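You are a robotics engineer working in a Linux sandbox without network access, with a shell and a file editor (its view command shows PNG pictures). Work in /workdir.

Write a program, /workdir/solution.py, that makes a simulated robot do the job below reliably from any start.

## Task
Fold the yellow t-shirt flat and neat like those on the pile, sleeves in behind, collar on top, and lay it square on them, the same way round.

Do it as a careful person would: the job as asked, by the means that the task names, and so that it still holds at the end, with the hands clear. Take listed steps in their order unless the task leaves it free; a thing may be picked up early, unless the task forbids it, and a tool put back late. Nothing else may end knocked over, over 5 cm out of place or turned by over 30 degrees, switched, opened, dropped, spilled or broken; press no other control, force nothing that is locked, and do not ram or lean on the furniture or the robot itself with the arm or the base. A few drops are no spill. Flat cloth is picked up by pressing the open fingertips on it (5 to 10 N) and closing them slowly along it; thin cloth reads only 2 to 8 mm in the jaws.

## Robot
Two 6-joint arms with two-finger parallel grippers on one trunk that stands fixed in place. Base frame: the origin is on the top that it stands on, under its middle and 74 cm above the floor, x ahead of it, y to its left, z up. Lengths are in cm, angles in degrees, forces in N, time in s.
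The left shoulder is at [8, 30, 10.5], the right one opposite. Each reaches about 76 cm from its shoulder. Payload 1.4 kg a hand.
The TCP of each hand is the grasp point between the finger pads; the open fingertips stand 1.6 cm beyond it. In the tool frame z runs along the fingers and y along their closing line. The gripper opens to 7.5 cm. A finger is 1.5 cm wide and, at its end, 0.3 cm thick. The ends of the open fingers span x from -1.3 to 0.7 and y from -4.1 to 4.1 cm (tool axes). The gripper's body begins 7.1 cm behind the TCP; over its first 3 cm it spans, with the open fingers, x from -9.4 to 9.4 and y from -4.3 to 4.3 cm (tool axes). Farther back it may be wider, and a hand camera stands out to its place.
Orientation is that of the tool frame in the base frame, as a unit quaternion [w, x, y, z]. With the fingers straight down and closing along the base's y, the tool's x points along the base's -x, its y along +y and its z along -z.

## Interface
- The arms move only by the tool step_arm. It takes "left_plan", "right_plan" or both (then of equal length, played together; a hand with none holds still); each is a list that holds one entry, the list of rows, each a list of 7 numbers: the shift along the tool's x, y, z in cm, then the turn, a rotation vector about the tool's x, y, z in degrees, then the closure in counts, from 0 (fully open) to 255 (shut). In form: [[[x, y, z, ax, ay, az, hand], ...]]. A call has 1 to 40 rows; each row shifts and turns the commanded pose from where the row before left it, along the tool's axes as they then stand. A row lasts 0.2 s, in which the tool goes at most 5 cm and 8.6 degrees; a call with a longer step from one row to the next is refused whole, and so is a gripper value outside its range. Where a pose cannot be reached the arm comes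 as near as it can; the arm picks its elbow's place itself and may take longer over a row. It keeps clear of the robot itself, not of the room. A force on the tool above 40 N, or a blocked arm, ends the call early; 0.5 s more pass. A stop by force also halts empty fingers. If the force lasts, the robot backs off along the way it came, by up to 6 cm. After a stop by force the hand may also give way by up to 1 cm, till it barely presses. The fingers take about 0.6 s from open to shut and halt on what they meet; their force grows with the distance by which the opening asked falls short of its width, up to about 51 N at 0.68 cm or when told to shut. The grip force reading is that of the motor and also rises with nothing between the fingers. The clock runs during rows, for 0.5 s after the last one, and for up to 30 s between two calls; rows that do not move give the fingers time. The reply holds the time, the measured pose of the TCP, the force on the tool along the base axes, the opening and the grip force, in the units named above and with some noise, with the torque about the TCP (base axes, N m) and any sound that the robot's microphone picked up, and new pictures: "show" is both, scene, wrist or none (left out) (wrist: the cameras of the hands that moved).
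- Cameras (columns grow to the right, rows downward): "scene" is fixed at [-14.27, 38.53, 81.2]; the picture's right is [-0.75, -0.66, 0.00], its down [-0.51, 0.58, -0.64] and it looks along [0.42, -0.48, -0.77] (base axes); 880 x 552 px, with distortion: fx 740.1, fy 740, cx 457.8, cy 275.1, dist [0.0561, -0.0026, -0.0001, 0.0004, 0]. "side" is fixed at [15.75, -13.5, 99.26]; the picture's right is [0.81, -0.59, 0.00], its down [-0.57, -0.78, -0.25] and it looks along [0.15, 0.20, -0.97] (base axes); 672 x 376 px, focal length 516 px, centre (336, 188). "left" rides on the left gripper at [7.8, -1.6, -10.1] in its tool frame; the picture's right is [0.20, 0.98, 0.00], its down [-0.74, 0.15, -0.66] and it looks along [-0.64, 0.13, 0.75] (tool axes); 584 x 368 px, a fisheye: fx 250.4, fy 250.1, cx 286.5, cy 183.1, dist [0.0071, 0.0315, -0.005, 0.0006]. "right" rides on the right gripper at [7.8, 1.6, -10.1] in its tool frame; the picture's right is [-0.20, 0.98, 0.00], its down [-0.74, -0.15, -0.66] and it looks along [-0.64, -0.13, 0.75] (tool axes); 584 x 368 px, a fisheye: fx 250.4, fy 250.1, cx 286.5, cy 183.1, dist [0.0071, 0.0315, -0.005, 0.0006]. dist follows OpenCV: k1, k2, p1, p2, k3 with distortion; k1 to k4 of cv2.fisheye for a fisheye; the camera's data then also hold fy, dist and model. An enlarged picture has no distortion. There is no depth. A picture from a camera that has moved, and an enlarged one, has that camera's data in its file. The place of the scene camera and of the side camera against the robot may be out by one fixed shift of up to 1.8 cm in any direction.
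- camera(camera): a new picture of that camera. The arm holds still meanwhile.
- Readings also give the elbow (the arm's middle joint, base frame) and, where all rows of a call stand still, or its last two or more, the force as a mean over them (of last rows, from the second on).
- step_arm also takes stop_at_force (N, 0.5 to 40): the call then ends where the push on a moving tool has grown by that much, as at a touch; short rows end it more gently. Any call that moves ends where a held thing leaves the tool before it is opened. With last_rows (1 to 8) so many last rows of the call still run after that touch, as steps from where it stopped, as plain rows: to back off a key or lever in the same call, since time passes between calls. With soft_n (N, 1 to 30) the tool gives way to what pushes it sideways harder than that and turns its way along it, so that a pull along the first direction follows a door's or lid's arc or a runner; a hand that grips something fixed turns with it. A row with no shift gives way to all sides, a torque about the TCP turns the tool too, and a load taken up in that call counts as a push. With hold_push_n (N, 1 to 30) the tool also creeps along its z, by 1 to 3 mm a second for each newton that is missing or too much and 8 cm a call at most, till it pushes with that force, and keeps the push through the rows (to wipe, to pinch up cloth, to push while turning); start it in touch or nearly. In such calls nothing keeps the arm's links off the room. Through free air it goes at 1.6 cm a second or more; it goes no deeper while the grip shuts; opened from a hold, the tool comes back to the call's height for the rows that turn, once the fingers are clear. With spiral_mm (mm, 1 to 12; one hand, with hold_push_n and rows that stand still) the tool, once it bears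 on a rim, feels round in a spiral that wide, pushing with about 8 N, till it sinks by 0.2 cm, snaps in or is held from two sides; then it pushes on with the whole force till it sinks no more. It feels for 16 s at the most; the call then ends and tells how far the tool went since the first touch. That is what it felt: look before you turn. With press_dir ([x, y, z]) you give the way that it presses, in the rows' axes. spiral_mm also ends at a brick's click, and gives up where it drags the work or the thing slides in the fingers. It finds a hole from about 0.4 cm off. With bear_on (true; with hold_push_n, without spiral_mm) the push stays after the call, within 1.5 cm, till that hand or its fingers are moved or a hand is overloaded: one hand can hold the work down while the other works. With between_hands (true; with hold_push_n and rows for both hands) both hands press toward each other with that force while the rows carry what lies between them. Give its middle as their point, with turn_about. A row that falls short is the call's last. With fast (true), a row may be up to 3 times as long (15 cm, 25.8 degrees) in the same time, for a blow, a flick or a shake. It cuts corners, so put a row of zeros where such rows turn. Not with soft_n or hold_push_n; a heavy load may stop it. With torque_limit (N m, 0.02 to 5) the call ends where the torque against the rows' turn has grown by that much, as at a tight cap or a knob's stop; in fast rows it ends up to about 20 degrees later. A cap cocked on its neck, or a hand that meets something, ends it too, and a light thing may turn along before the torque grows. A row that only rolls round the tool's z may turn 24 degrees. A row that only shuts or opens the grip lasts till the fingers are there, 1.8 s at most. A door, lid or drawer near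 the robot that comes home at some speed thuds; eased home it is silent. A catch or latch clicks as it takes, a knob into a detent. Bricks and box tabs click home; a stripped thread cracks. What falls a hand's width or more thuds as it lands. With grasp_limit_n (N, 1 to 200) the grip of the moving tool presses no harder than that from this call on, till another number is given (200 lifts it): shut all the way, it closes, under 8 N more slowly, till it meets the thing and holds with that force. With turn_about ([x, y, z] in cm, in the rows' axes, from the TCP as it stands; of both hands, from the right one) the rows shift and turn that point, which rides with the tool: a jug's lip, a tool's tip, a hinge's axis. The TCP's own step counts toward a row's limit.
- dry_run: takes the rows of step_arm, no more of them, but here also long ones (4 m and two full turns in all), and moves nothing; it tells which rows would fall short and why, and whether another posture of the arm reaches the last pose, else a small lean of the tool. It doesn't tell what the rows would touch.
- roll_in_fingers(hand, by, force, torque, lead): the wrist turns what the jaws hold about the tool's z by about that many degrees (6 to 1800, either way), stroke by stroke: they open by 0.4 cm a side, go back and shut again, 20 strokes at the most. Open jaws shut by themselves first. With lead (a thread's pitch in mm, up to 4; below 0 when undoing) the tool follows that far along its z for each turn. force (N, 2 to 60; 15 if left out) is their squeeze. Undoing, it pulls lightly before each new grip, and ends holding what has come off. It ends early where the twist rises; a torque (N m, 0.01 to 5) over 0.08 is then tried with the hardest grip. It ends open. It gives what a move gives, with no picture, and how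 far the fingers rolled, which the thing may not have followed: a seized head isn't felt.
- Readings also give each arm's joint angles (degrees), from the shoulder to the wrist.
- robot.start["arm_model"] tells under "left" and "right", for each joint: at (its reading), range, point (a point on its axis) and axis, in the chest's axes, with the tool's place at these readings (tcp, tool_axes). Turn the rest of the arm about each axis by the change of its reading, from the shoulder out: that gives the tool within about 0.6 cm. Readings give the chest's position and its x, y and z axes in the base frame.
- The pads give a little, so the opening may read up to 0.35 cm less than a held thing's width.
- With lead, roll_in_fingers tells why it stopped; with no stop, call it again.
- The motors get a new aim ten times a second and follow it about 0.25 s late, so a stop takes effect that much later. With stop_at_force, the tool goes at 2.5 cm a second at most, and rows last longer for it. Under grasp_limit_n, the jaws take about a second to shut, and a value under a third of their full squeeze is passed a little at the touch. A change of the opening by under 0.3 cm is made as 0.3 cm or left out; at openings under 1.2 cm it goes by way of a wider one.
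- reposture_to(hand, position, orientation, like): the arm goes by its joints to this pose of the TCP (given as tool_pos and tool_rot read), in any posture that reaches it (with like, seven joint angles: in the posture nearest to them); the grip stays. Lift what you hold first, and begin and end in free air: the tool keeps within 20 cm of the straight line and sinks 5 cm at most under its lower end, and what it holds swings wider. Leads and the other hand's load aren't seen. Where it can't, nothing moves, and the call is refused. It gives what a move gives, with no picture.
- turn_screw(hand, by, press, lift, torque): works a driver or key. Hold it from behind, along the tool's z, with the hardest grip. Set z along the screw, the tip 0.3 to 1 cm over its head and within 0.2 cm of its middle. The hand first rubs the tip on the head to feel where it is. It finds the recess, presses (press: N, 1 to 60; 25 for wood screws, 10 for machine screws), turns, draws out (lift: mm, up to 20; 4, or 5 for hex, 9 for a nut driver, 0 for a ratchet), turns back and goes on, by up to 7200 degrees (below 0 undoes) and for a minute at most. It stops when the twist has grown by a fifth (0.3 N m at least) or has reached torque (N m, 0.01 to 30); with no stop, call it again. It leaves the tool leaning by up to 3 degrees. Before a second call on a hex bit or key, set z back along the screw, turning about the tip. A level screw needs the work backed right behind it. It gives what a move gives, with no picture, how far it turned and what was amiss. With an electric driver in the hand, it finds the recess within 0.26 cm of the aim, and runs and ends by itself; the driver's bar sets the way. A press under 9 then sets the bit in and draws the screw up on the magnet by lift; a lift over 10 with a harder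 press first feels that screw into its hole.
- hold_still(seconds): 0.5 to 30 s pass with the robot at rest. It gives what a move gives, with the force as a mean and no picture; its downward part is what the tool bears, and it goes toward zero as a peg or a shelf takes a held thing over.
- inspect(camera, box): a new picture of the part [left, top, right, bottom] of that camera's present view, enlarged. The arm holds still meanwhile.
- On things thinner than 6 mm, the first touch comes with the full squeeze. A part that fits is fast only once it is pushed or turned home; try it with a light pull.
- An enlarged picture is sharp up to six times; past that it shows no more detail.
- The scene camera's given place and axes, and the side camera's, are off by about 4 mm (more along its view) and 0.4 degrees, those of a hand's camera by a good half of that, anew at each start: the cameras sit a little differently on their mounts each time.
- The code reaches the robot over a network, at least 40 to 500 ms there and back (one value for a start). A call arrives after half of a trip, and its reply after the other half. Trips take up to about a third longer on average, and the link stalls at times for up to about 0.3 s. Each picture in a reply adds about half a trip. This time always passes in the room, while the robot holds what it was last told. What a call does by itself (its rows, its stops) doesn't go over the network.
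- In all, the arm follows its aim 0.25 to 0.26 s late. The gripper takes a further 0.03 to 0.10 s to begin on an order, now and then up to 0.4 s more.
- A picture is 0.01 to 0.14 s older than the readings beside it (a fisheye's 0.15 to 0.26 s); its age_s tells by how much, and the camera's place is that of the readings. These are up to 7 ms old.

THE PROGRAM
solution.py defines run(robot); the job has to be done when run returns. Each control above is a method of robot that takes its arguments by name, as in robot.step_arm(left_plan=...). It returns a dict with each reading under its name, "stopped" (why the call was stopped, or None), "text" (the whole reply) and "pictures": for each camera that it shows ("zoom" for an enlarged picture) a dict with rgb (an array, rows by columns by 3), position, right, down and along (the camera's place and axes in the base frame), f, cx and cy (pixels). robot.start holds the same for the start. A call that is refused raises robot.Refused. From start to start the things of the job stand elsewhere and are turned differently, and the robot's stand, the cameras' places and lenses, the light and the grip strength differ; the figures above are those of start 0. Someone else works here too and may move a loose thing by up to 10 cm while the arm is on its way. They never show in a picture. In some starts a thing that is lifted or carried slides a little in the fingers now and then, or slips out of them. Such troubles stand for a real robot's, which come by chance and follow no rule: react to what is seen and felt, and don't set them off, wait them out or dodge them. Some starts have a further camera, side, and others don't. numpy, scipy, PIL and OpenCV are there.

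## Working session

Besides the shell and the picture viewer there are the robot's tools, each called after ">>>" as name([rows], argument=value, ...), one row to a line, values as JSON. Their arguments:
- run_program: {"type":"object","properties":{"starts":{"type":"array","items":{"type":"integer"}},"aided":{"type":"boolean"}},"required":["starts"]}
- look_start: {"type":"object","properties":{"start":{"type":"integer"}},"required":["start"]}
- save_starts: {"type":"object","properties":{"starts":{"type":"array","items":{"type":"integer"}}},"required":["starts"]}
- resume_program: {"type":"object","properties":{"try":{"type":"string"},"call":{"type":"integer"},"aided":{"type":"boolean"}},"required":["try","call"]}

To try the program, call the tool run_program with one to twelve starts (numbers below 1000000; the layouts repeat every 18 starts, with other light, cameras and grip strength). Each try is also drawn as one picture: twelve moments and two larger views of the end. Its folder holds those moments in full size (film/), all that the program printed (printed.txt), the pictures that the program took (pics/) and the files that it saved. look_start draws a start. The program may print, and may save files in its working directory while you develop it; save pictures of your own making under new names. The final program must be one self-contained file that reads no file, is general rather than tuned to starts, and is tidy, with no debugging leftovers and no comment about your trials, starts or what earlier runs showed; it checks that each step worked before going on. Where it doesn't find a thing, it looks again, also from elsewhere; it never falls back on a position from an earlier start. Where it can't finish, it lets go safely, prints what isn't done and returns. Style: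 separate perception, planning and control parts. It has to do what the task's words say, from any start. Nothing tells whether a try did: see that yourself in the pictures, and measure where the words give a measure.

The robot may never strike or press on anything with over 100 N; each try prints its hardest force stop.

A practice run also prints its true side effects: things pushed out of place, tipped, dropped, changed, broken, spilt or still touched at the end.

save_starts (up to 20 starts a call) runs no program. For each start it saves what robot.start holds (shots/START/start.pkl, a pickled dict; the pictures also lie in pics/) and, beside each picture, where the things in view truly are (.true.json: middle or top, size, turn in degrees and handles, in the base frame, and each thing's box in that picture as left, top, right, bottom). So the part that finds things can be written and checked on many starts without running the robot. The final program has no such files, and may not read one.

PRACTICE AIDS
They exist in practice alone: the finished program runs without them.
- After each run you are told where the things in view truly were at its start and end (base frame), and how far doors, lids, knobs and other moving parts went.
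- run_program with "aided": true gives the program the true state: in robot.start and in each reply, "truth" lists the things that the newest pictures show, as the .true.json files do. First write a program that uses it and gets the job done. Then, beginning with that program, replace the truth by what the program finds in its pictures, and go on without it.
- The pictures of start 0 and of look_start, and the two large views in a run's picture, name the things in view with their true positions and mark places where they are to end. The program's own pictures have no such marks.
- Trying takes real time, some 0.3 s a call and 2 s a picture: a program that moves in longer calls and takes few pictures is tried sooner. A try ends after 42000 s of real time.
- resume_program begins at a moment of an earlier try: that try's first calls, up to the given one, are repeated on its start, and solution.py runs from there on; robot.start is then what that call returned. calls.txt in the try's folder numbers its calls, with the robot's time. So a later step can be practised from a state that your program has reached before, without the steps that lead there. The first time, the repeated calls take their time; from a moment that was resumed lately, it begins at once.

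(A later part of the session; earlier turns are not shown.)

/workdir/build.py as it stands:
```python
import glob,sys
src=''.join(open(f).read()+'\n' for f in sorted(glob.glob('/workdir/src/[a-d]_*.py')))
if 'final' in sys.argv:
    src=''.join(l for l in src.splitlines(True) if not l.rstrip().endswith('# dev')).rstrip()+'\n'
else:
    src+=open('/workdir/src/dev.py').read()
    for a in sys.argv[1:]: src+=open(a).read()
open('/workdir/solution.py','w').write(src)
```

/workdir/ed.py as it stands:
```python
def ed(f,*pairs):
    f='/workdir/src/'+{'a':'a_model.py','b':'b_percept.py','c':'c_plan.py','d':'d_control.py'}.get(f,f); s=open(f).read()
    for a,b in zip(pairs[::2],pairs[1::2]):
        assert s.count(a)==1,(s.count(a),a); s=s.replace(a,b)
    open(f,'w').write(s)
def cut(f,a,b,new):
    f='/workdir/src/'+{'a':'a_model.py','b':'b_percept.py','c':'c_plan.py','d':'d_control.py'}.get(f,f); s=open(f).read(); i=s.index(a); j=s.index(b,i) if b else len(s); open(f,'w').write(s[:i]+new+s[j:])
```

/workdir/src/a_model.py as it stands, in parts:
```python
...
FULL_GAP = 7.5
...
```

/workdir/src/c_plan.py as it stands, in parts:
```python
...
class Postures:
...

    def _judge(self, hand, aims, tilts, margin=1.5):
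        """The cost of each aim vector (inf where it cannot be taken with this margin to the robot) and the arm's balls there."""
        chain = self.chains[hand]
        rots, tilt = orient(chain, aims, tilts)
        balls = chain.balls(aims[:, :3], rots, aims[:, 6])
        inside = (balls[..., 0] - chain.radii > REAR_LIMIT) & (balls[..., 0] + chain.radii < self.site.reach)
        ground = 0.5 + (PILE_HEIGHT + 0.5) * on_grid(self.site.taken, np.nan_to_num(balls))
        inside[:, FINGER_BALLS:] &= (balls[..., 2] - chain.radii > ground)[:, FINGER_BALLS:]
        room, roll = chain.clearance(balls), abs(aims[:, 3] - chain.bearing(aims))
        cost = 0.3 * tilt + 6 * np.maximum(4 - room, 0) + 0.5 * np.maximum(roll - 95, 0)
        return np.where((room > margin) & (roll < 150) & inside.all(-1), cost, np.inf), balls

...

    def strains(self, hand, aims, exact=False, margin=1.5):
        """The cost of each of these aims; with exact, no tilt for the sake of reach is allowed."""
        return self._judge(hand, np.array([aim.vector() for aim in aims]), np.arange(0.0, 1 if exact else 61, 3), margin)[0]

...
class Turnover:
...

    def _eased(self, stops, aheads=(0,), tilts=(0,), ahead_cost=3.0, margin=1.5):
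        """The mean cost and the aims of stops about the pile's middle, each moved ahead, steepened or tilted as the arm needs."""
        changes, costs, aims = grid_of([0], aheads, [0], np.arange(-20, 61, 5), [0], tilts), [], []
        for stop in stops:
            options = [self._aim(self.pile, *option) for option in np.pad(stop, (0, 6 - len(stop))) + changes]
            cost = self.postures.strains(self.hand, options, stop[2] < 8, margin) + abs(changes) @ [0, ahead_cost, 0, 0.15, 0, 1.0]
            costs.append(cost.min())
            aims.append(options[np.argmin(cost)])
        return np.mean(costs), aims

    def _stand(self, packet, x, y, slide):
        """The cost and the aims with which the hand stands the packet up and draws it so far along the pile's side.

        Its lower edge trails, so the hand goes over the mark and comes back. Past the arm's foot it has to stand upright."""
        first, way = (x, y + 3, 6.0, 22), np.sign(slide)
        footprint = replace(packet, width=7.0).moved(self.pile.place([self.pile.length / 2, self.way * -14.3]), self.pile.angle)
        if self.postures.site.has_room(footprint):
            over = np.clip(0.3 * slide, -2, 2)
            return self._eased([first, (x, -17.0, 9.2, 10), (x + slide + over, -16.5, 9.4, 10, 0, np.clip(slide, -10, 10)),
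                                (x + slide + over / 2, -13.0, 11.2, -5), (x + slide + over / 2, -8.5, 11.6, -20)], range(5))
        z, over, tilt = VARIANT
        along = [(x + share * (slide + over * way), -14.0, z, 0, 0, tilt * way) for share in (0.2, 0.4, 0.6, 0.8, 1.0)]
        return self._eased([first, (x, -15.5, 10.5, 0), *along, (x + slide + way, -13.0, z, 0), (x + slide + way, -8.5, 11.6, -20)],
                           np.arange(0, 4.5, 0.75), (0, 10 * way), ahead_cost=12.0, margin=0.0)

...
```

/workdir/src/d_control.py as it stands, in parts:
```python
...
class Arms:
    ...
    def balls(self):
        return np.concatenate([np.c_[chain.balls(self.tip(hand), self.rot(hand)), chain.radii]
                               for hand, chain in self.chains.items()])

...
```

```bash
cd /workdir && sed -n 1,330p src/d_control.py
```

```text
# ======================================================================================
# Control
# ======================================================================================

ROW_SECONDS = 0.2
BOTH_LAYERS = 0.265  # The least opening of a hand that has pinched up front and back of the shirt.


class Interrupted(Exception):
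    """A motion ended early or a grip failed; the step has to be planned anew."""


class FellShort(Interrupted):
    """An arm could not follow its rows all the way."""


class Unfinished(Exception):
    """The job cannot be finished."""


class Arms:
    """Turns legs into rows for step_arm and keeps track of what was commanded."""

    def __init__(self, robot):
        self.robot, self.reading = robot, robot.start
        chest = np.array(robot.start["chest position"])
        self.chains = {hand: Chain(hand, robot.start["arm_model"][hand], chest) for hand in HANDS}
        self.sent, self.aim, self.astray, self.reach = {}, {}, set(), np.inf
        for hand in HANDS:
            self._adopt(hand)

    def rot(self, hand):
        return matrix_of(self.reading[hand + "_tool_rot"])

    def tip(self, hand):
        return self.reading[hand + "_tool_pos"] + self.rot(hand) @ TIP_IN_TOOL

    def width(self, hand):
        return self.reading[hand + "_width"]

    def holds(self, hand):
        return self.aim[hand].gap == 0 and 0.08 < self.width(hand) < 3.5

    def balls(self):
        return np.concatenate([np.c_[chain.balls(self.tip(hand), self.rot(hand)), chain.radii]
                               for hand, chain in self.chains.items()])

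    def _adopt(self, hand):
        """Takes the measured pose as the commanded one, much as the robot does after a stop."""
        self.sent[hand] = np.array(self.reading[hand + "_tool_pos"]), self.rot(hand)
        self.aim[hand] = aim_at(self.chains[hand], self.tip(hand), self.rot(hand), self.width(hand) if self.width(hand) > 2.5 else 0.0)

    def realign(self, hand):
        """In free air: makes the robot's command for a hand that was stopped the same again as the one kept here."""
        pos, rot = self.sent[hand]
        try:
            self.reading = self.robot.reposture_to(hand=hand, position=pos.tolist(), like=list(self.reading[hand + "_joint angles"]),
                                                   orientation=np.roll(Rotation.from_matrix(rot).as_quat(), 1).tolist())
            self.astray.discard(hand)
            log("NOTE realigned", hand, self.tip(hand) - self.aim[hand].pos)  # dev
        except self.robot.Refused:
            self._adopt(hand)

    def _between(self, hand, leg, shares):
        return between(self.chains[hand], self.aim[hand].vector(), leg.aims.get(hand, self.aim[hand]).vector(), shares, leg.swing)

    def _row(self, hand, aim, rot):
        pos, before = self.sent[hand]
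        spin = Rotation.from_matrix(before.T @ rot).as_rotvec(degrees=True)
        spin *= min(1.0, 25.0 / max(length(spin), 1e-9))
        rot = before @ Rotation.from_rotvec(spin, degrees=True).as_matrix()
        self.sent[hand] = aim[:3] - rot @ TIP_IN_TOOL, rot
        shift = before.T @ (self.sent[hand][0] - pos)
        return [round(float(v), 4) for v in (*shift, *spin)] + [int(np.clip(round(255 * (1 - aim[6] / FULL_GAP)), 0, 255))]

    def _rows(self, leg, hands):
        probe = np.linspace(0, 1, 17)
        rows_needed = np.full(len(probe) - 1, leg.seconds / ROW_SECONDS / (len(probe) - 1))
        for hand in hands:
            aims = self._between(hand, leg, probe)
            rots = Rotation.from_matrix(orient(self.chains[hand], aims)[0])
            spin = np.degrees((rots[:-1].inv() * rots[1:]).magnitude()) / 20
            travel = length(np.diff(aims[:, :3], axis=0)) / (leg.speed * ROW_SECONDS)
            rows_needed = np.maximum(rows_needed, np.maximum(spin, travel))
        total = np.r_[0, np.cumsum(rows_needed)]
        shares = np.interp(np.linspace(0, total[-1], int(np.ceil(total[-1] - 1e-6)) + 1)[1:], total, probe)
        rows = {}
        for hand in hands:
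            chain, aims = self.chains[hand], self._between(hand, leg, shares)
            rots = orient(chain, aims)[0]
            foremost = np.nan_to_num(chain.balls(aims[:, :3], rots)[..., 0] + chain.radii).max(1)
            if foremost.max() > self.reach + 0.5: log("NOTE held back", foremost.max() - self.reach - 0.5)  # dev
            aims[:, 0] -= np.maximum(foremost - self.reach - 0.5, 0)
            rows[hand] = [self._row(hand, aim, rot) for aim, rot in zip(aims, rots)]
            self.aim[hand] = leg.aims.get(hand, self.aim[hand])
        return rows

    def move(self, *legs):
        hands = [hand for hand in HANDS if any(hand in leg.aims for leg in legs)]
        parts = [self._rows(leg, hands) for leg in legs]
        rows = {hand: [row for part in parts for row in part[hand]] for hand in hands}
        for first in range(0, len(rows[hands[0]]), 40):
            plans = {hand + "_plan": [rows[hand][first:first + 40]] for hand in hands}
            steps = np.array(list(plans.values()))
            fast = bool(length(steps[..., :3]).max() > 4.95 or length(steps[..., 3:6]).max() > 8.5)
            t0, s0 = time.time(), self.reading["time"]  # dev
            try:
                self.reading = self.robot.step_arm(fast=fast, **plans)
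            except self.robot.Refused as refusal:
                self.reading = {**self.reading, "stopped": f"refused: {refusal}"}
            log(f"t={self.reading['time']} rows {steps.shape[2]} sim {self.reading['time']-s0:.1f} real {time.time()-t0:.0f}", self.reading["stopped"] or "", *[l for l in self.reading["text"].split("\n") if not l.startswith(("left_", "right_", "chest", "time")) and "joints allow" not in l])  # dev
            for h in hands: log("   ", h, "aim", self.aim[h].vector(), "err", self.tip(h) - self.aim[h].pos, "w", self.width(h), "F", self.reading[h + "_wrist_force"])  # dev
            log_truth(self.reading)  # dev
            stop = self.reading["stopped"]
            if stop or "out of reach" in self.reading["text"]:
                self.astray.update(hands)
                for hand in hands:
                    self._adopt(hand)
                raise Interrupted(stop) if stop and "near the robot's body" not in stop else FellShort("a pose was out of reach")


class Eyes:
    """Takes pictures. Plan views come from the fixed cameras, the steepest first."""

    def __init__(self, robot, arms):
        self.robot, self.arms = robot, arms
        views = {name: View(picture) for name, picture in robot.start["pictures"].items() if name not in HANDS}
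        self.shifts = {name: camera_shift(views[name]) for name in sorted(views, key=lambda name: views[name].axes[2, 2])}
        self.on_hands = {hand: self.view(hand).moved(arms.tip(hand), arms.rot(hand).T, 0.0) for hand in HANDS}

    def view(self, camera):
        reply = self.robot.camera(camera=camera)
        log_truth(reply); log_picture(camera, reply)  # dev
        view = View(reply["pictures"][camera], self.shifts.get(camera, 0.0))
        if camera in HANDS:
            view.block(self.arms.tip(camera) + (SHUT_FINGERS - TIP_IN_TOOL) @ self.arms.rot(camera).T)
        return view

    def plan(self, z):
        return PlanView([self.view(camera) for camera in self.shifts], self.arms.balls(), z)


class Moves:
    """The motions that the job is made of."""

    def __init__(self, arms, eyes, postures):
        self.arms, self.eyes, self.postures = arms, eyes, postures
        self.released = []

    def _releasing(self, hands, drift=(0.0, 0.0)):
        """Legs that open the hands and raise them, drifting off the cloth and, if they are close together, apart."""
        line = (self.arms.aim["left"].pos - self.arms.aim["right"].pos)[:2]
        apart = 0.6 * unit(line) * (length(line) < 22)

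        def shifted(times, up):
            return {hand: aim.to(aim.pos + times * at_height(drift + SIDE[hand] * apart, 0.6) + up * UP, gap=max(aim.gap, 3.5))
                    for hand, aim in self.arms.aim.items() if hand in hands}

        return [Leg(shifted(1, 0), seconds=0.4), Leg(shifted(2, 1)), Leg(self.postures.near(shifted(2, 6)), 30)]

    def travel(self, aims, before=(), after=()):
        """Takes the empty hands through free air to the aims, with other legs before and after; tries again where they fall short."""
        for _ in range(3):
            starts = dict(self.arms.aim)
            for leg in before:
                starts.update(leg.aims)
            try:
                return self.arms.move(*before, *self.postures.route(starts, aims), *after)
            except FellShort:
                before = self._releasing(aims)
        raise Interrupted("a hand does not get where it should")

    def rest(self, hands=HANDS, before=(), place=(31.0, 42.0, 14.0)):
        """Takes the hands aside, out of the cameras' way."""
        aims = {hand: Aim(np.array(place) * [1, SIDE[hand], 1], SIDE[hand] * -10.0, gap=4.5) for hand in hands}
        if before or any(length(self.arms.aim[hand].vector() - aims[hand].vector()) > 0 for hand in hands):
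            self.travel(aims, before)
        for hand in hands:
            if hand in self.arms.astray or length(self.arms.tip(hand) - aims[hand].pos) > 2.2:
                self.arms.realign(hand)

    def look_from(self, aims):
        (hand,) = aims
        self.travel(aims, after=[Leg(aims, seconds=0.4)])
        return self.eyes.view(hand)

    def _check_grip(self, hands):
        if not all(self.arms.holds(hand) for hand in hands):
            raise Interrupted("a hand holds no cloth")

    def _track(self, frame, outline, part, shift):
        """The shirt's frame as it lies now, judged by a part of its rim that should have moved by about this shift."""
        plan = self.eyes.plan(outline.z)
        if on_grid(grown(plan.seen, -1.5), outline.rim[part] + shift).sum() * RIM_STEP < 25:
            log("NOTE blind")  # dev
            return Frame(frame.origin + shift, frame.angle)
        now = find_shirt(plan, self.postures.site.table)
        found = now and follow(frame, outline, part, now, shift)
        keep(plan, now, text="track " + (f"{found.origin - frame.origin} {found.angle - frame.angle:.1f} for {shift}" if found else "lost"))  # dev
        if not found:
            raise Interrupted("the shirt has been moved")
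        return found

    def _approach(self, aims, clear):
        """Brings the open hands just above the aims."""
        high = {hand: aim.raised(clear) for hand, aim in aims.items()}
        self.travel(self.postures.splayed(high)[1] if len(high) == 2 else high,
                    after=[Leg({hand: aim.raised(2.5) for hand, aim in aims.items()}, 25)])

    def _pinch(self, aims, clear=7.0):
        """Presses the open fingertips on the cloth, closes them along it and lifts it a little."""
        self._approach(aims, clear)
        down = {hand: self.postures.pressing(hand, aim) for hand, aim in aims.items()}
        shut = {hand: aim.to(gap=0.0) for hand, aim in down.items()}
        try:
            self.arms.move(Leg(down, seconds=0.8), Leg(down), Leg(shut), Leg(shut),
                           Leg({hand: aim.raised(3.0, gap=0.0) for hand, aim in aims.items()}, seconds=0.4))
        except Interrupted as stop:
            for hand in aims:
                if hand in str(stop) and "force" in str(stop):
                    self.postures.ease[hand] = min(self.postures.ease[hand] + 0.4, 0.8)
            raise
        self._check_grip(aims)

    def _let_go(self, hands, drift=(0.0, 0.0)):
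        self.released = [self.arms.aim[hand].pos[:2] for hand in hands]
        self.rest(hands, self._releasing(hands, drift))

    def drag_out(self, aims):
        """Lets the shirt hang from one hand and lays it down at full length."""
        self._pinch(aims, 12.0)
        (hand,) = aims
        side, chain, site = SIDE[hand], self.arms.chains[hand], self.postures.site

        def at(y, z):
            place = np.array([site.centre[0] - 3, y, z])
            return {hand: Aim(place, chain.bearing(place))}

        start, end = np.clip([-side * 19, side * 23], site.lane[0] + 2, site.lane[1] - 2)
        self.arms.move(Leg(at(0.5 * aims[hand].pos[1], 35)), Leg(at(start, 57)), Leg(at(start, 50)), Leg(at(start, 57)),
                       Leg(at(end - side * 8, 18), 35), Leg(at(end, 3), 35))
        self._check_grip(aims)
        self._let_go(aims)

    def _stretch(self, aims, taut):
        """Takes the shirt in both hands, lifts it and, unless it lay taut between them, moves them apart until it pulls.

        Returns a function that gives the aims of the hands, so far apart, at any x and z."""
        self._pinch(aims)
        if taut and min(map(self.arms.width, HANDS)) < BOTH_LAYERS:
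            raise Interrupted("a hand holds only one layer")
        line = aims["left"].pos - aims["right"].pos
        turn = wrapped(90 - angle_of(line))
        yaws = {hand: aim.yaw + turn for hand, aim in aims.items()}
        swing = at_height(turned(line[:2], 0.2 * turn) - line[:2], 0.0) / 2
        lifted = {hand: aim.to(aim.pos + 12 * UP + SIDE[hand] * (swing - unit(line)), gap=0.0) for hand, aim in aims.items()}
        span, spare = length(line) - 2, -3.0 if taut else 3.0
        legs = [Leg(self.postures.near(lifted)), Leg(self.postures.abreast(span, spare, yaws, 33, 41))]
        while True:
            span += 5
            self.arms.move(*legs, Leg(self.postures.abreast(span, spare, yaws, 33, 41)))
            self._check_grip(HANDS)
            reached, legs = self.arms.tip("left")[1] - self.arms.tip("right")[1], []
            if span - reached > 3 or span > 54:
                return partial(self.postures.abreast, reached - 0.3 * (span - reached), spare, yaws)
            if taut:
                return partial(self.postures.abreast, span, spare, yaws)

    def spread(self, aims, taut=False):
        """Shakes the shirt out between both hands and draws it over the table's edge toward the robot."""
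        hands_at, site = self._stretch(aims, taut), self.postures.site
        out = min(site.front + 7.5, site.reach - 2.5)
        path = 2 * [(33, 33, 45), (33, 42, 45)] + [(out, 38, 35), (out, 31, 25), (out - 22, 15, 30), (19, 4, 25), (15, 1.5, 15)]
        self.arms.move(*(Leg(hands_at(x, z), speed) for x, z, speed in path))
        self._check_grip(HANDS)
        self._let_go(HANDS, (-0.8, 0.0))

    def flip(self, flip, outline, frame):
        """Takes an edge of the shirt in both hands and lays it over."""
        self._pinch(flip.aims)
        *arc, opened, beyond = flip.course(self.postures, self._track(frame, outline, flip.still, flip.drag()))[1]
        self.arms.move(*(Leg(stop, 13) for stop in arc))
        self._check_grip(HANDS)
        self.rest(before=[Leg(opened, 10, 0.4), Leg(beyond, 10), Leg(self.postures.near({hand: aim.raised(7.0) for hand, aim in beyond.items()}), 30)])

    def shove(self, starts, ends):
        """Slides the shirt along by pressing the open fingertips of one or both hands on it."""
        self._approach({hand: aim.raised(3.5) for hand, aim in starts.items()}, 7.0)
        turn = max(abs(end.yaw - starts[hand].yaw) for hand, end in ends.items())
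        self.arms.move(Leg(starts, seconds=1.0))
        goals = {hand: self.arms.tip(hand) + end.pos - starts[hand].pos for hand, end in ends.items()}
        self.arms.move(Leg(ends, 12, max(turn / 50, 0.6)))
        ends = {hand: end.to(end.pos + at_height(np.clip(goals[hand] - self.arms.tip(hand), -3, 3), 0.0)) for hand, end in ends.items()}
        self.arms.move(Leg(ends, 6, 0.4), *(Leg({hand: end.to(goals[hand] + up * UP) for hand, end in ends.items()}, 20) for up in (1.0, 7.0)))

    def _feel_for_table(self, hand, aim):
        """Lowers the hand by little steps, and returns how far above this aim it meets the table."""
        for up in np.arange(1.4, -2.0, -0.6):
            self.arms.move(Leg({hand: aim.raised(up)}, 2.5))
            if self.arms.tip(hand)[2] - self.arms.aim[hand].pos[2] > 1.3:
                break
        return self.arms.tip(hand)[2] - aim.pos[2]

    def turn_over(self, turnover, packet, trim):
        """Takes the packet by all the layers of its outer side and turns it over onto the pile. Returns where that now stands."""
        hand, (outside, inside, shut) = turnover.hand, turnover.scoop(packet)
        self.travel({hand: outside.raised(8.0)}, after=[Leg({hand: outside.raised(3.0)}, 12)])
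        log("NOTE packet", [*packet.origin, packet.angle, packet.length, packet.width, turnover.way]); peek(self, hand, "before")  # dev
        up = self._feel_for_table(hand, outside) + 0.2
        log("NOTE z0", up)  # dev
        self.arms.move(Leg({hand: outside.raised(up)}, 4), Leg({hand: inside.raised(up)}, 6), Leg({hand: inside.raised(up)}),
                       Leg({hand: shut}, seconds=0.8), Leg({hand: shut}))
        self._check_grip([hand])
        peek(self, hand, "shut")  # dev
        arc = partial(turnover.arc, packet, up=max(up - 0.2, 0))
        for aims in arc(trim)[1:3]:
            while len(aims) > 5: self.arms.move(*(Leg({hand: aim}, 11) for aim in aims[:2])); peek(self, hand, "stands"); aims = aims[2:]  # dev
            while len(aims) > 3 or len(aims) == 3 and aims[-1].pos[2] > 9: self.arms.move(*(Leg({hand: aim}, 11) for aim in aims[:2])); peek(self, hand, "stands"); aims = aims[2:]  # dev
            self.arms.move(*(Leg({hand: aim}, 11) for aim in aims))
            self._check_grip([hand])
            peek(self, hand, "stands" if aims[-1].pos[2] > 9 else "down")  # dev
        slide = turnover.way * pile_slide(PlanView([self.eyes.view(hand)], [], PILE_RIM_HEIGHT), turnover.pile, turnover.way)
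        log("NOTE slide", slide)  # dev
        *_, lay, leave = arc(trim + [0, slide])
        self.arms.move(Leg({hand: lay[-1].raised(0.3 * abs(slide))}, 6), *(Leg({hand: aim}, 11, 0.6) for aim in leave))
        self.released = []
        return Frame(turnover.pile.place([0, slide]), turnover.pile.angle)

    def stroke(self, stops):
```

```bash
cd /workdir && sed -n 330,620p src/d_control.py
```

```text
    def stroke(self, stops):
        self.travel(stops[0], after=[Leg(stop, 14) for stop in stops[1:]])

    def put_down(self):
        """After a mishap: lays whatever hangs in the hands in the middle of the table, and clears them."""
        released = self.released
        for _ in range(3):
            try:
                held = [hand for hand in HANDS if self.arms.holds(hand) and self.arms.tip(hand)[2] > 7]
                idle = [hand for hand in HANDS if hand not in held]
                if idle:
                    self._let_go(idle)
                    self.released = released
                if held:
                    centre = self.postures.site.centre
                    aims = {hand: Aim(at_height(centre + [-2, SIDE[hand] * 14], 4.0), SIDE[hand] * -20.0) for hand in held}
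                    high = {hand: aim.to(at_height(aim.pos, max(self.arms.tip(hand)[2], 25.0))) for hand, aim in aims.items()}
                    self.arms.move(*self.postures.route(self.arms.aim, high), Leg(aims, 30))
                    self._let_go(held)
                return
            except Interrupted:
                continue


class Job:
    """The steps of the job. Each looks first, acts only if the shirt lies as it should, and returns the next step."""

    MOST_STEPS = 100
    MOST_WEAR = 15  # Spreading shifts the shirt's front and back against each other, until it hangs from one hand again.

    def __init__(self, robot):
        self.arms = Arms(robot)
        self.eyes = Eyes(robot, self.arms)
        self.edges = find_table(self.eyes.plan(0.0))
        self.postures = Postures(self.arms.chains, Site(self.edges))
        self.moves = Moves(self.arms, self.eyes, self.postures)
        self.rng = np.random.default_rng(0)
        self.pile = self.lookout = self.correction = self.direction = self.packet = self.turnover = None
        self.trim = np.zeros(2)
        self.steps_left = self.MOST_STEPS
        self.repeats = self.misses = self.stalls = self.wear = self.restarts = 0

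    def work(self):
        step = self.survey
        step = first_step(self) or step  # dev
        while step:
            if self.steps_left == 0:
                raise Unfinished("the shirt did not come to lie neatly on the pile")
            self.steps_left -= 1
            log("STEP", step.__name__, self.arms.reading["time"]); check_cap(self, step)  # dev
            try:
                following, self.misses = step(), 0
            except Interrupted:
                log("TROUBLE", sys.exc_info()[1])  # dev
                self.moves.put_down()
                following, self.misses = step, self.misses + 1
            step, self.repeats = following, self.repeats + 1 if following == step else 0

    def _note_pile(self, frame):
        self.pile = Slab(frame.origin, frame.angle)
        self.postures.site = Site(self.edges, self.pile)
        self.arms.reach = self.postures.site.reach

    def _sight_pile(self, guess):
        """Looks for the pile with the hands' cameras, first at a rough placing of it, till one has it in full view."""
        sweep = [Frame(self.arms.chains[hand].foot + 17 * heading(SIDE[hand] * bearing), SIDE[hand] * bearing)
                 for bearing in (55, 15, 100, -30) for hand in HANDS]
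        tries = 0
        while guess or sweep:
            guess = guess or sweep.pop(0)
            self.lookout = self.postures.lookout(self.eyes.on_hands, Slab(guess.origin, guess.angle))
            view = self.moves.look_from(self.lookout)
            plan = PlanView([view], [], PILE_RIM_HEIGHT)
            found = find_pile(plan)
            if found: keep_pile(plan, found)  # dev
            if found and found.fit.mean() > 0.4 and on_grid(plan.seen, found.place(FOLDED.points)).mean() > 0.95 - 0.1 * tries:
                return view, found
            guess, tries = (found, tries + 1) if tries < 3 else (None, 0)
        raise Unfinished("the pile was not found")

    def _locate_pile(self, guess):
        """Notes where the pile lies for the fingers, and how the view of it from the lookout has to be corrected."""
        view, found = self._sight_pile(guess)
        self._note_pile(found)
        for _ in range(2):
            guess = self.pile
            plan = PlanView([self.moves.look_from(self.postures.close_look(guess, PILE_RIM_HEIGHT))], [], PILE_RIM_HEIGHT)
            self._note_pile(relocate(guess, pile_outline(plan)) or guess)
            keep_pile(plan, self.pile)  # dev
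            if length(self.pile.middle() - guess.middle()) < 2:
                break
        self.correction = camera_error(view, self.pile)
        log("NOTE correction", self.correction)  # dev
        self.moves.rest()

    def _find_shirt(self, z):
        """The shirt's outline. Where the fixed cameras show too little of it, the hands' cameras look too."""
        site, plan = self.postures.site, self.eyes.plan(z)
        outline = find_shirt(plan, site.table)
        places = [self.pile.middle(), site.centre, site.centre + [-5, 35], site.centre - [5, 35]]
        while places and (outline is None or outline.sure.mean() < 0.6):
            if outline:
                places.sort(key=lambda place: length(outline.rim[~outline.sure] - place).mean())
            plan.add(self.moves.look_from(self.postures.lookout(self.eyes.on_hands, self.pile.moved(places.pop(0), 90.0))), [])
            self.moves.rest()
            outline = find_shirt(plan, site.table)
        if outline is None or outline.sure.sum() < 20:
            raise Unfinished("the yellow shirt was not found on the table")
        self.plan = plan  # dev
        return outline

    def _sight_packet(self, guess):
        """The packet, located in the same way as the pile, if it lies near this guess; else None."""
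        for _ in range(2):
            plan = PlanView([self.moves.look_from(self.postures.close_look(guess, PACKET_RIM_HEIGHT))], [], PACKET_RIM_HEIGHT)
            found = relocate(guess, find_shirt(plan, guess.outside(GRID) < 10))
            keep(plan, find_shirt(plan, guess.outside(GRID) < 10), slab=found, text="close", also=guess, box=around(np.clip(guess.middle(), (-1, -66), (46, 66)))); local_truth()  # dev
            if found is None or length(found.middle() - guess.middle()) < 3:
                break
            guess = found
        return found

    def _passes(self, flaw):
        """Whether to go on with work of this flaw. The demand eases with each new beginning, and ends when no other is possible."""
        log("NOTE flaw", round(float(flaw), 2))  # dev
        return flaw <= (1 + 0.15 * self.restarts if self.steps_left > 14 else 3)

    def _begin_anew(self):
        self.restarts, self.wear = self.restarts + 1, np.inf
        self.moves.rest()
        return self.open_up

    def _drag_out(self, aims):
        self.moves.drag_out(aims)
        self.stalls = self.wear = 0

    def _shove(self, stages, staying=None):
        """Slides the shirt on the table by the hands' aims before and after, if there are any. Tells whether that was done."""
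        if not stages or self.repeats > 5:
            return False
        self.moves.shove(*({hand: self.postures.pressing(hand, aim) for hand, aim in aims.items()} for aims in stages))
        self.direction += np.mean([end.yaw - stages[0][hand].yaw for hand, end in stages[1].items()])
        if staying not in stages[0]:
            self.moves.rest(list(stages[0]))
        return True

    def survey(self):
        """Finds the table's edges and the pile."""
        self.moves.rest()
        self.edges = find_table(self.eyes.plan(0.0))
        self._locate_pile(find_pile(self.eyes.plan(PILE_RIM_HEIGHT))
                          or find_pile(PlanView([self.eyes.view(hand) for hand in HANDS], [], PILE_RIM_HEIGHT)))
        log("site", self.postures.site.front, self.postures.site.lane, self.pile)  # dev
        return self.open_up

    def open_up(self):
        """One move toward a shirt that lies open. The last one lays it face down, with its near side folded onto its back."""
        outline = self._find_shirt(0.4)
        site, match, depth = self.postures.site, recognise(outline), min(3.0 + self.misses, 5.0)
        note = f" {match and round(match.score)} A{area_of(outline.mask):.0f} P{area_of(outline.printed):.0f} w{self.wear} t{self.arms.reading['time']:.0f}"  # dev
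        line = open_fold_line(outline, match, site) if match and self.misses < 3 and self.wear < self.MOST_WEAR + 4 else None
        aims = line is not None and self.postures.share(line_grasps(line, depth))
        if aims:
            keep(self.plan, outline, match, line_grasps(line, depth), "fold" + note)  # dev
            across = (aims["left"].pos - aims["right"].pos)[:2]
            flap_ahead = (line[0] - match.place(OPEN.middle)) @ turned(across, -90) > 0
            self.moves.spread(aims, taut=True)
            self.direction, self.stalls, self.wear = 90.0 * np.sign(across @ heading(match.angle)), 0, self.wear + 2
            return self.fold_far_side if flap_ahead and print_area(outline, match) > 2.5 else self.open_up
        self.stalls, choices = self.stalls + 1 if match else 0, []
        if self.wear >= self.MOST_WEAR:
            self.moves.released = []
        if match:
            pick = sleeve_grasps if self.wear >= self.MOST_WEAR else side_grasps if self.stalls % 3 else shoulder_grasps
            choices = pick(outline, match, site, depth)
        tag = pick.__name__[:-7] if choices else "corner"  # dev
        choices += corner_grasps(outline, site, self.moves.released, depth, self.rng)
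        possible = list(itertools.islice(filter(None, map(self.postures.share, choices)), max(self.misses, 1)))
        aims = possible[-1] if possible else plan_fetch(self.postures, outline, self.pile)
        if not aims:
            raise Unfinished("the yellow shirt lies out of reach")
        keep(self.plan, outline, match, [Grasp(a.pos[:2], a.yaw + 90, a.gap) for a in aims.values()], tag + note)  # dev
        if len(aims) == 2:
            self.moves.spread(aims)
            self.wear += 3 if match else 1
        else:
            self._drag_out(aims)
        return self.open_up

    def fold_far_side(self):
        """Folds the far side and sleeve onto the shirt's back, which leaves a strip."""
        outline = self._find_shirt(0.4)
        match = recognise(outline)
        keep(self.plan, outline, match, text="first")  # dev
        if not match or abs(wrapped(match.angle - self.direction)) > 30 or print_area(outline, match) > 2.5:
            return self.open_up
        if not self._passes(near_side_flaw(outline, match)):
            return self.open_up
        goal = place_for_side_flip(match, self.postures.site)
        log("NOTE tip", match.place(np.array(SLEEVE_TIP) * [1, far_side(match)]), match.angle, goal)  # dev
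        if goal:
            return self.fold_far_side if self._shove(plan_slide(self.postures, match, goal, 6.0)) else self.open_up
        flip = self.misses < 3 and self._passes(far_side_flaw(match)) and plan_side_flip(self.postures, outline, match)
        if not flip:
            return self.open_up
        self.moves.flip(flip, outline, match)
        return self.fold_hem

    def fold_hem(self):
        """Folds the strip's hem onto its shoulders, which leaves a packet."""
        outline = self._find_shirt(1.0)
        strip = fit_slab(outline, self.direction)
        keep(self.plan, outline, slab=strip, text="strip")  # dev
        if self.misses > 3 or not self._passes(strip.flaw(SHIRT_LENGTH)):
            return self._begin_anew()
        flip = plan_hem_flip(self.postures, outline, strip)
        if flip:
            self.moves.flip(flip, outline, strip)
            return self.check_packet
        goal = place_for_hem_flip(self.postures, outline, strip)
        return self.fold_hem if self._shove(goal and plan_slide(self.postures, strip, goal, 4.0)) else self._begin_anew()

    def check_packet(self):
        """Checks the packet's shape, and looks at the pile again, since it may have been moved."""
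        self.moves.rest()
        outline = self._find_shirt(PACKET_RIM_HEIGHT)
        self.packet = fit_slab(outline, self.direction)
        keep(self.plan, outline, slab=self.packet, text="packet")  # dev
        if self.pile.outside(self.packet.middle()) < 0:
            return self.check_pile
        if not self._passes(self.packet.flaw(PACKET_LENGTH)) or print_area(outline, self.packet) > 20:
            return self._begin_anew()
        self._locate_pile(self.pile)
        self.turnover = plan_turnover(self.postures, self.pile)
        if self.turnover is None:
            raise Unfinished("the shirt is folded, but there is no room beside the pile to turn it onto it")
        log("NOTE turnover", (self.turnover.roll, self.turnover.slant, self.turnover.skew, self.turnover.offset))  # dev
        return self.carry

    def carry(self):
        """Slides the packet beside the pile, turns it face up and lays it on the pile."""
        packet = self.packet if self.repeats == 0 else self.misses < 3 and self._sight_packet(self.packet)
        if not packet:
            return self.check_packet
        berth, self.packet, self.direction = self.turnover.berth(packet), packet, packet.angle
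        log("NOTE berth", berth.local(packet.middle()) - [packet.length / 2, 0], wrapped(packet.angle - berth.angle))  # dev
        if self.repeats and berth.distance(packet) < 1.4 + 0.3 * self.repeats:
            self._note_pile(self.moves.turn_over(self.turnover, packet, self.trim))
            return self.check_pile
        self.packet, stages = plan_carry(self.postures, packet, berth)
        return self.carry if self._shove(stages, self.turnover.hand) else self._begin_anew()

    def check_pile(self):
        """Smooths the shirt on the pile, checks that it lies neat and square, and takes it off again if not. None ends the job."""
        view = self.moves.look_from(self.lookout).corrected(self.correction)
        plan = PlanView([view], [], PILE_HEIGHT + PACKET_RIM_HEIGHT)
        outline = find_shirt(plan, self.pile.outside(GRID) < 16, folded=True)
        if outline is None:
            return self._begin_anew()
        self._note_pile(moved_pile(PlanView([view], [], PILE_RIM_HEIGHT), self.pile) or self.pile)
        laid = fit_slab(outline, self.pile.angle)
        creases = find_creases(plan, outline, laid)
        flaw = laid_flaw(plan, outline, creases, laid, self.pile)
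        keep_laid(plan, outline, laid, self.pile); log("NOTE edges", self.pile.edge_errors(outline.rim), "creases", area_of(creases), "flaw", round(flaw, 2)); peek(self.moves, *self.lookout, "laid")  # dev
        strokes = self.pile.distance(laid) < 5 and plan_strokes(self.postures, creases, self.repeats)
        if strokes:
            self.moves.stroke(strokes)
            return self.check_pile
        if flaw <= 1:
            return None
        aims = self.steps_left > 14 and plan_fetch(self.postures, outline, self.pile)
        if not aims:
            raise Unfinished("the shirt lies on the pile, but not neat and square")
        if self.misses == 0:
            self.trim -= 0.5 * np.clip(self.pile.local(laid.middle()) - FOLDED.middle, -3, 3)
        check_cap(self, self.open_up, 0)  # dev
        self._drag_out(aims)
        return self.open_up


def run(robot):
    cv2.setNumThreads(1)
    log_truth(robot.start)  # dev
    job = Job(robot)
    try:
        job.work()
    except Unfinished as reason:
        print(f"Not done: {reason}.")
        job.moves.put_down()
```

```bash
cd /workdir && cp -r src tmp/src_ctx15 && cat > tmp/e1.py <<'EOF'
from ed import *
ed('c', '''    def _judge(self, hand, aims, tilts, margin=1.5):
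        """The cost of each aim vector (inf where it cannot be taken with this margin to the robot) and the arm's balls there."""''',
'''    def _judge(self, hand, aims, tilts, tight=False):
        """The cost of each aim vector (inf where it cannot be taken) and the arm's balls there; tight spares no room to the robot."""''',
'balls = chain.balls(aims[:, :3], rots, aims[:, 6])', 'balls = chain.balls(aims[:, :3], rots, aims[:, 6] if tight else FULL_GAP)',
'(room > margin)', '(room > (0.0 if tight else 1.5))',
'def strains(self, hand, aims, exact=False, margin=1.5):', 'def strains(self, hand, aims, exact=False, tight=False):',
'1 if exact else 61, 3), margin)[0]', '1 if exact else 61, 3), tight)[0]',
'aheads=(0,), tilts=(0,), ahead_cost=3.0, margin=1.5):', 'aheads=(0,), tilts=(0,), tight=False):',
'stop[2] < 8, margin) + abs(changes) @ [0, ahead_cost, 0, 0.15, 0, 1.0]', 'stop[2] < 8, tight) + abs(changes) @ [0, 12.0 if tight else 3.0, 0, 0.15, 0, 1.0]',
'(0, 10 * way), ahead_cost=12.0, margin=0.0)', '(0, 10 * way), tight=True)')
EOF
PYTHONPATH=. python tmp/e1.py && python build.py && cat tmp/t5.py && time python tmp/t5.py 1 2>&1 | tail -60
```

```text
exec(open('devlib.py').read())
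VARIANT=eval(os.environ.get("V","VARIANT"))
rng=np.random.default_rng(1)
for i in (map(int,sys.argv[2:]) if len(sys.argv)>2 else range(18)):
    pile0,site,P=layout(i)
    for k in range(int(sys.argv[1])):
        d=(rng.uniform(-1.5,1.5,2)+[-0.5,0.6],rng.uniform(-1,5)) if k else (np.array([-1.0,0.3]),1)
        pile=pile0.moved(pile0.middle()+d[0],pile0.angle+d[1]); P.site=Site(json.load(open(f'tmp/edges{i}.json')),pile)
        t0=time.time(); T=plan_turnover(P,pile)
        if T is None: print(i,'NONE'); continue
        b=T.berth(pile); c,a1,a2,a3=T.arc(b); a2=a2+a3
        def f(a):
            R=orient(P.chains[T.hand],a.vector()[None])[0][0]; z=turned(R[:2,2],-pile.angle)
            return f"{(pile.local(a.pos)[1]*T.way):.1f}/{np.degrees(np.arctan2(z[1]*T.way,-R[2,2])):.0f}"
        print(i,'roll',T.roll,'sl',T.slant,'sk',T.skew,'off',T.offset,'c',round(c),'|',*map(f,a1),'|',*map(f,a2),f' {time.time()-t0:.0f}s')
0 roll 1 sl 45 sk 0 off 0.0 c 6 | -21.5/47 -17.0/-10 -15.5/-10 -13.0/-5 -8.5/-10 | -3.5/-10 0.2/-18 3.2/-19 4.8/-15 12.3/-5 12.3/5  5s
1 roll 1 sl 40 sk 30 off 0.0 c 1 | -21.5/22 -17.0/10 -16.5/10 -13.0/-5 -8.5/-20 | -3.5/-35 0.2/-50 3.2/-60 4.8/-60 12.2/-43 12.2/-25  5s
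2 roll 1 sl 45 sk -10 off 6.0 c 7 | -22.1/2 -17.0/10 -16.5/5 -13.0/-0 -8.5/-0 | -3.5/-5 0.3/-10 3.2/-10 4.8/-9 12.3/1 12.3/10  5s
3 roll 1 sl 45 sk 20 off 0.0 c 2 | -21.5/22 -17.0/10 -16.5/10 -13.0/-5 -8.5/-20 | -3.5/-35 0.3/-45 3.3/-45 4.7/-40 12.3/-28 12.3/-15  5s
4 roll 1 sl 45 sk 0 off 4.5 c 6 | -22.0/22 -17.0/5 -13.5/-10 -13.0/-5 -8.5/-10 | -3.5/-10 0.3/-19 3.2/-20 4.8/-17 12.2/-9 12.2/5  6s
5 roll 1 sl 45 sk -10 off 9.0 c 6 | -22.4/67 -17.0/10 -14.5/10 -13.0/0 -8.5/-5 | -3.5/-5 0.2/-12 3.2/-12 4.7/-10 12.2/0 12.2/10  5s
6 roll 1 sl 45 sk 10 off 0.0 c 4 | -21.6/22 -17.0/10 -16.5/10 -13.0/-5 -8.5/-20 | -3.5/-30 0.2/-34 3.2/-33 4.7/-29 12.2/-19 12.2/-5  6s
7 roll 1 sl 45 sk 10 off 19.5 c 22 | -22.6/57 -15.5/-10 -14.0/-8 -14.0/-1 -14.0/9 -11.7/8 -12.5/5 -13.0/18 -8.5/9 | -3.5/-7 0.3/-15 3.3/-18 4.8/-15 12.3/-10 12.3/1  13s
8 roll 1 sl 45 sk 20 off 0.0 c 2 | -21.6/22 -17.0/10 -16.5/10 -13.0/-5 -8.5/-20 | -3.5/-35 0.2/-50 3.2/-49 4.7/-45 12.2/-30 12.2/-15  6s
9 roll -1 sl 45 sk 0 off -18.0 c 7 | -22.6/52 -15.5/0 -14.0/3 -14.0/2 -14.0/7 -14.0/10 -14.0/4 -13.0/4 -8.5/0 | -3.5/-10 0.2/-16 3.2/-19 4.7/-15 12.3/-9 12.3/5  13s
10 roll 1 sl 45 sk 10 off 0.0 c 4 | -21.5/22 -17.0/10 -16.5/10 -13.0/-5 -8.5/-20 | -3.5/-25 0.3/-33 3.2/-33 4.7/-29 12.2/-20 12.2/-5  5s
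11 roll 1 sl 30 sk 10 off 0.0 c 3 | -21.6/22 -17.0/10 -16.5/10 -13.0/-5 -8.5/-20 | -3.5/-35 0.2/-50 3.2/-50 4.8/-45 12.3/-33 12.3/-10  5s
12 roll 1 sl 45 sk -10 off 1.5 c 7 | -21.7/57 -17.0/0 -16.5/-5 -13.0/0 -8.5/0 | -3.5/-5 0.2/-10 3.2/-10 4.7/-9 12.2/1 12.2/11  5s
13 roll 1 sl 30 sk 30 off 0.0 c 5 | -21.6/22 -17.0/10 -16.5/10 -13.0/-5 -8.5/-20 | -3.5/-30 0.2/-30 3.2/-75 4.7/-75 12.3/-55 12.3/-30  6s
14 roll 1 sl 45 sk 10 off 0.0 c 4 | -21.6/22 -17.0/40 -16.5/40 -13.0/-15 -8.5/-20 | -3.5/-25 0.3/-29 3.3/-30 4.8/-28 12.3/-17 12.3/-5  6s
15 roll 1 sl 45 sk 10 off 0.0 c 4 | -21.6/22 -17.0/10 -16.5/10 -13.0/-5 -8.5/-20 | -3.5/-25 0.2/-33 3.2/-30 4.7/-28 12.2/-19 12.2/-5  6s
16 roll 1 sl 40 sk 20 off 0.0 c 2 | -21.5/22 -17.0/10 -16.5/10 -13.0/-5 -8.5/-20 | -3.5/-35 0.2/-50 3.2/-49 4.8/-44 12.2/-30 12.2/-15  5s
17 roll 1 sl 45 sk 20 off 0.0 c 3 | -21.5/22 -17.0/10 -16.5/10 -13.0/-5 -8.5/-20 | -3.5/-35 0.2/-40 3.3/-39 4.8/-35 12.2/-24 12.2/-10  5s
real	1m54.500s
user	1m53.619s
sys	0m0.638s
```

```bash
cd /workdir && (timeout 500 python fake.py 9 pack,piled 2>&1 | tail -12)
```

```text
Not done: cap.
```

```bash
cd /workdir && (timeout 560 python fake.py 9 heap,up,first,strip,pack,piled 2>&1 | tail -12); grep -E "STEP|flaw" log.txt | tail -30
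```

```text
shove left [17. 12. -0.] [15. 16.  0.] -6
shove right [ 18. -15.  -0.] [ 13. -11.  -0.] -6
shove left [25. 16. -0.] [28. 10. -0.] 26
shove right [ 23. -11.  -0.] [ 38. -15.  -1.] 26
shove right [ 31. -13.  -0.] [ 27. -34.  -0.] 80
shove right [ 29. -32.  -0.] [ 22. -32.   0.] -1
t 119.0 right STAND [  7. -41.  11.] 0.7
t 120.4 right STAND [  3. -41.  11.] 0.6
```

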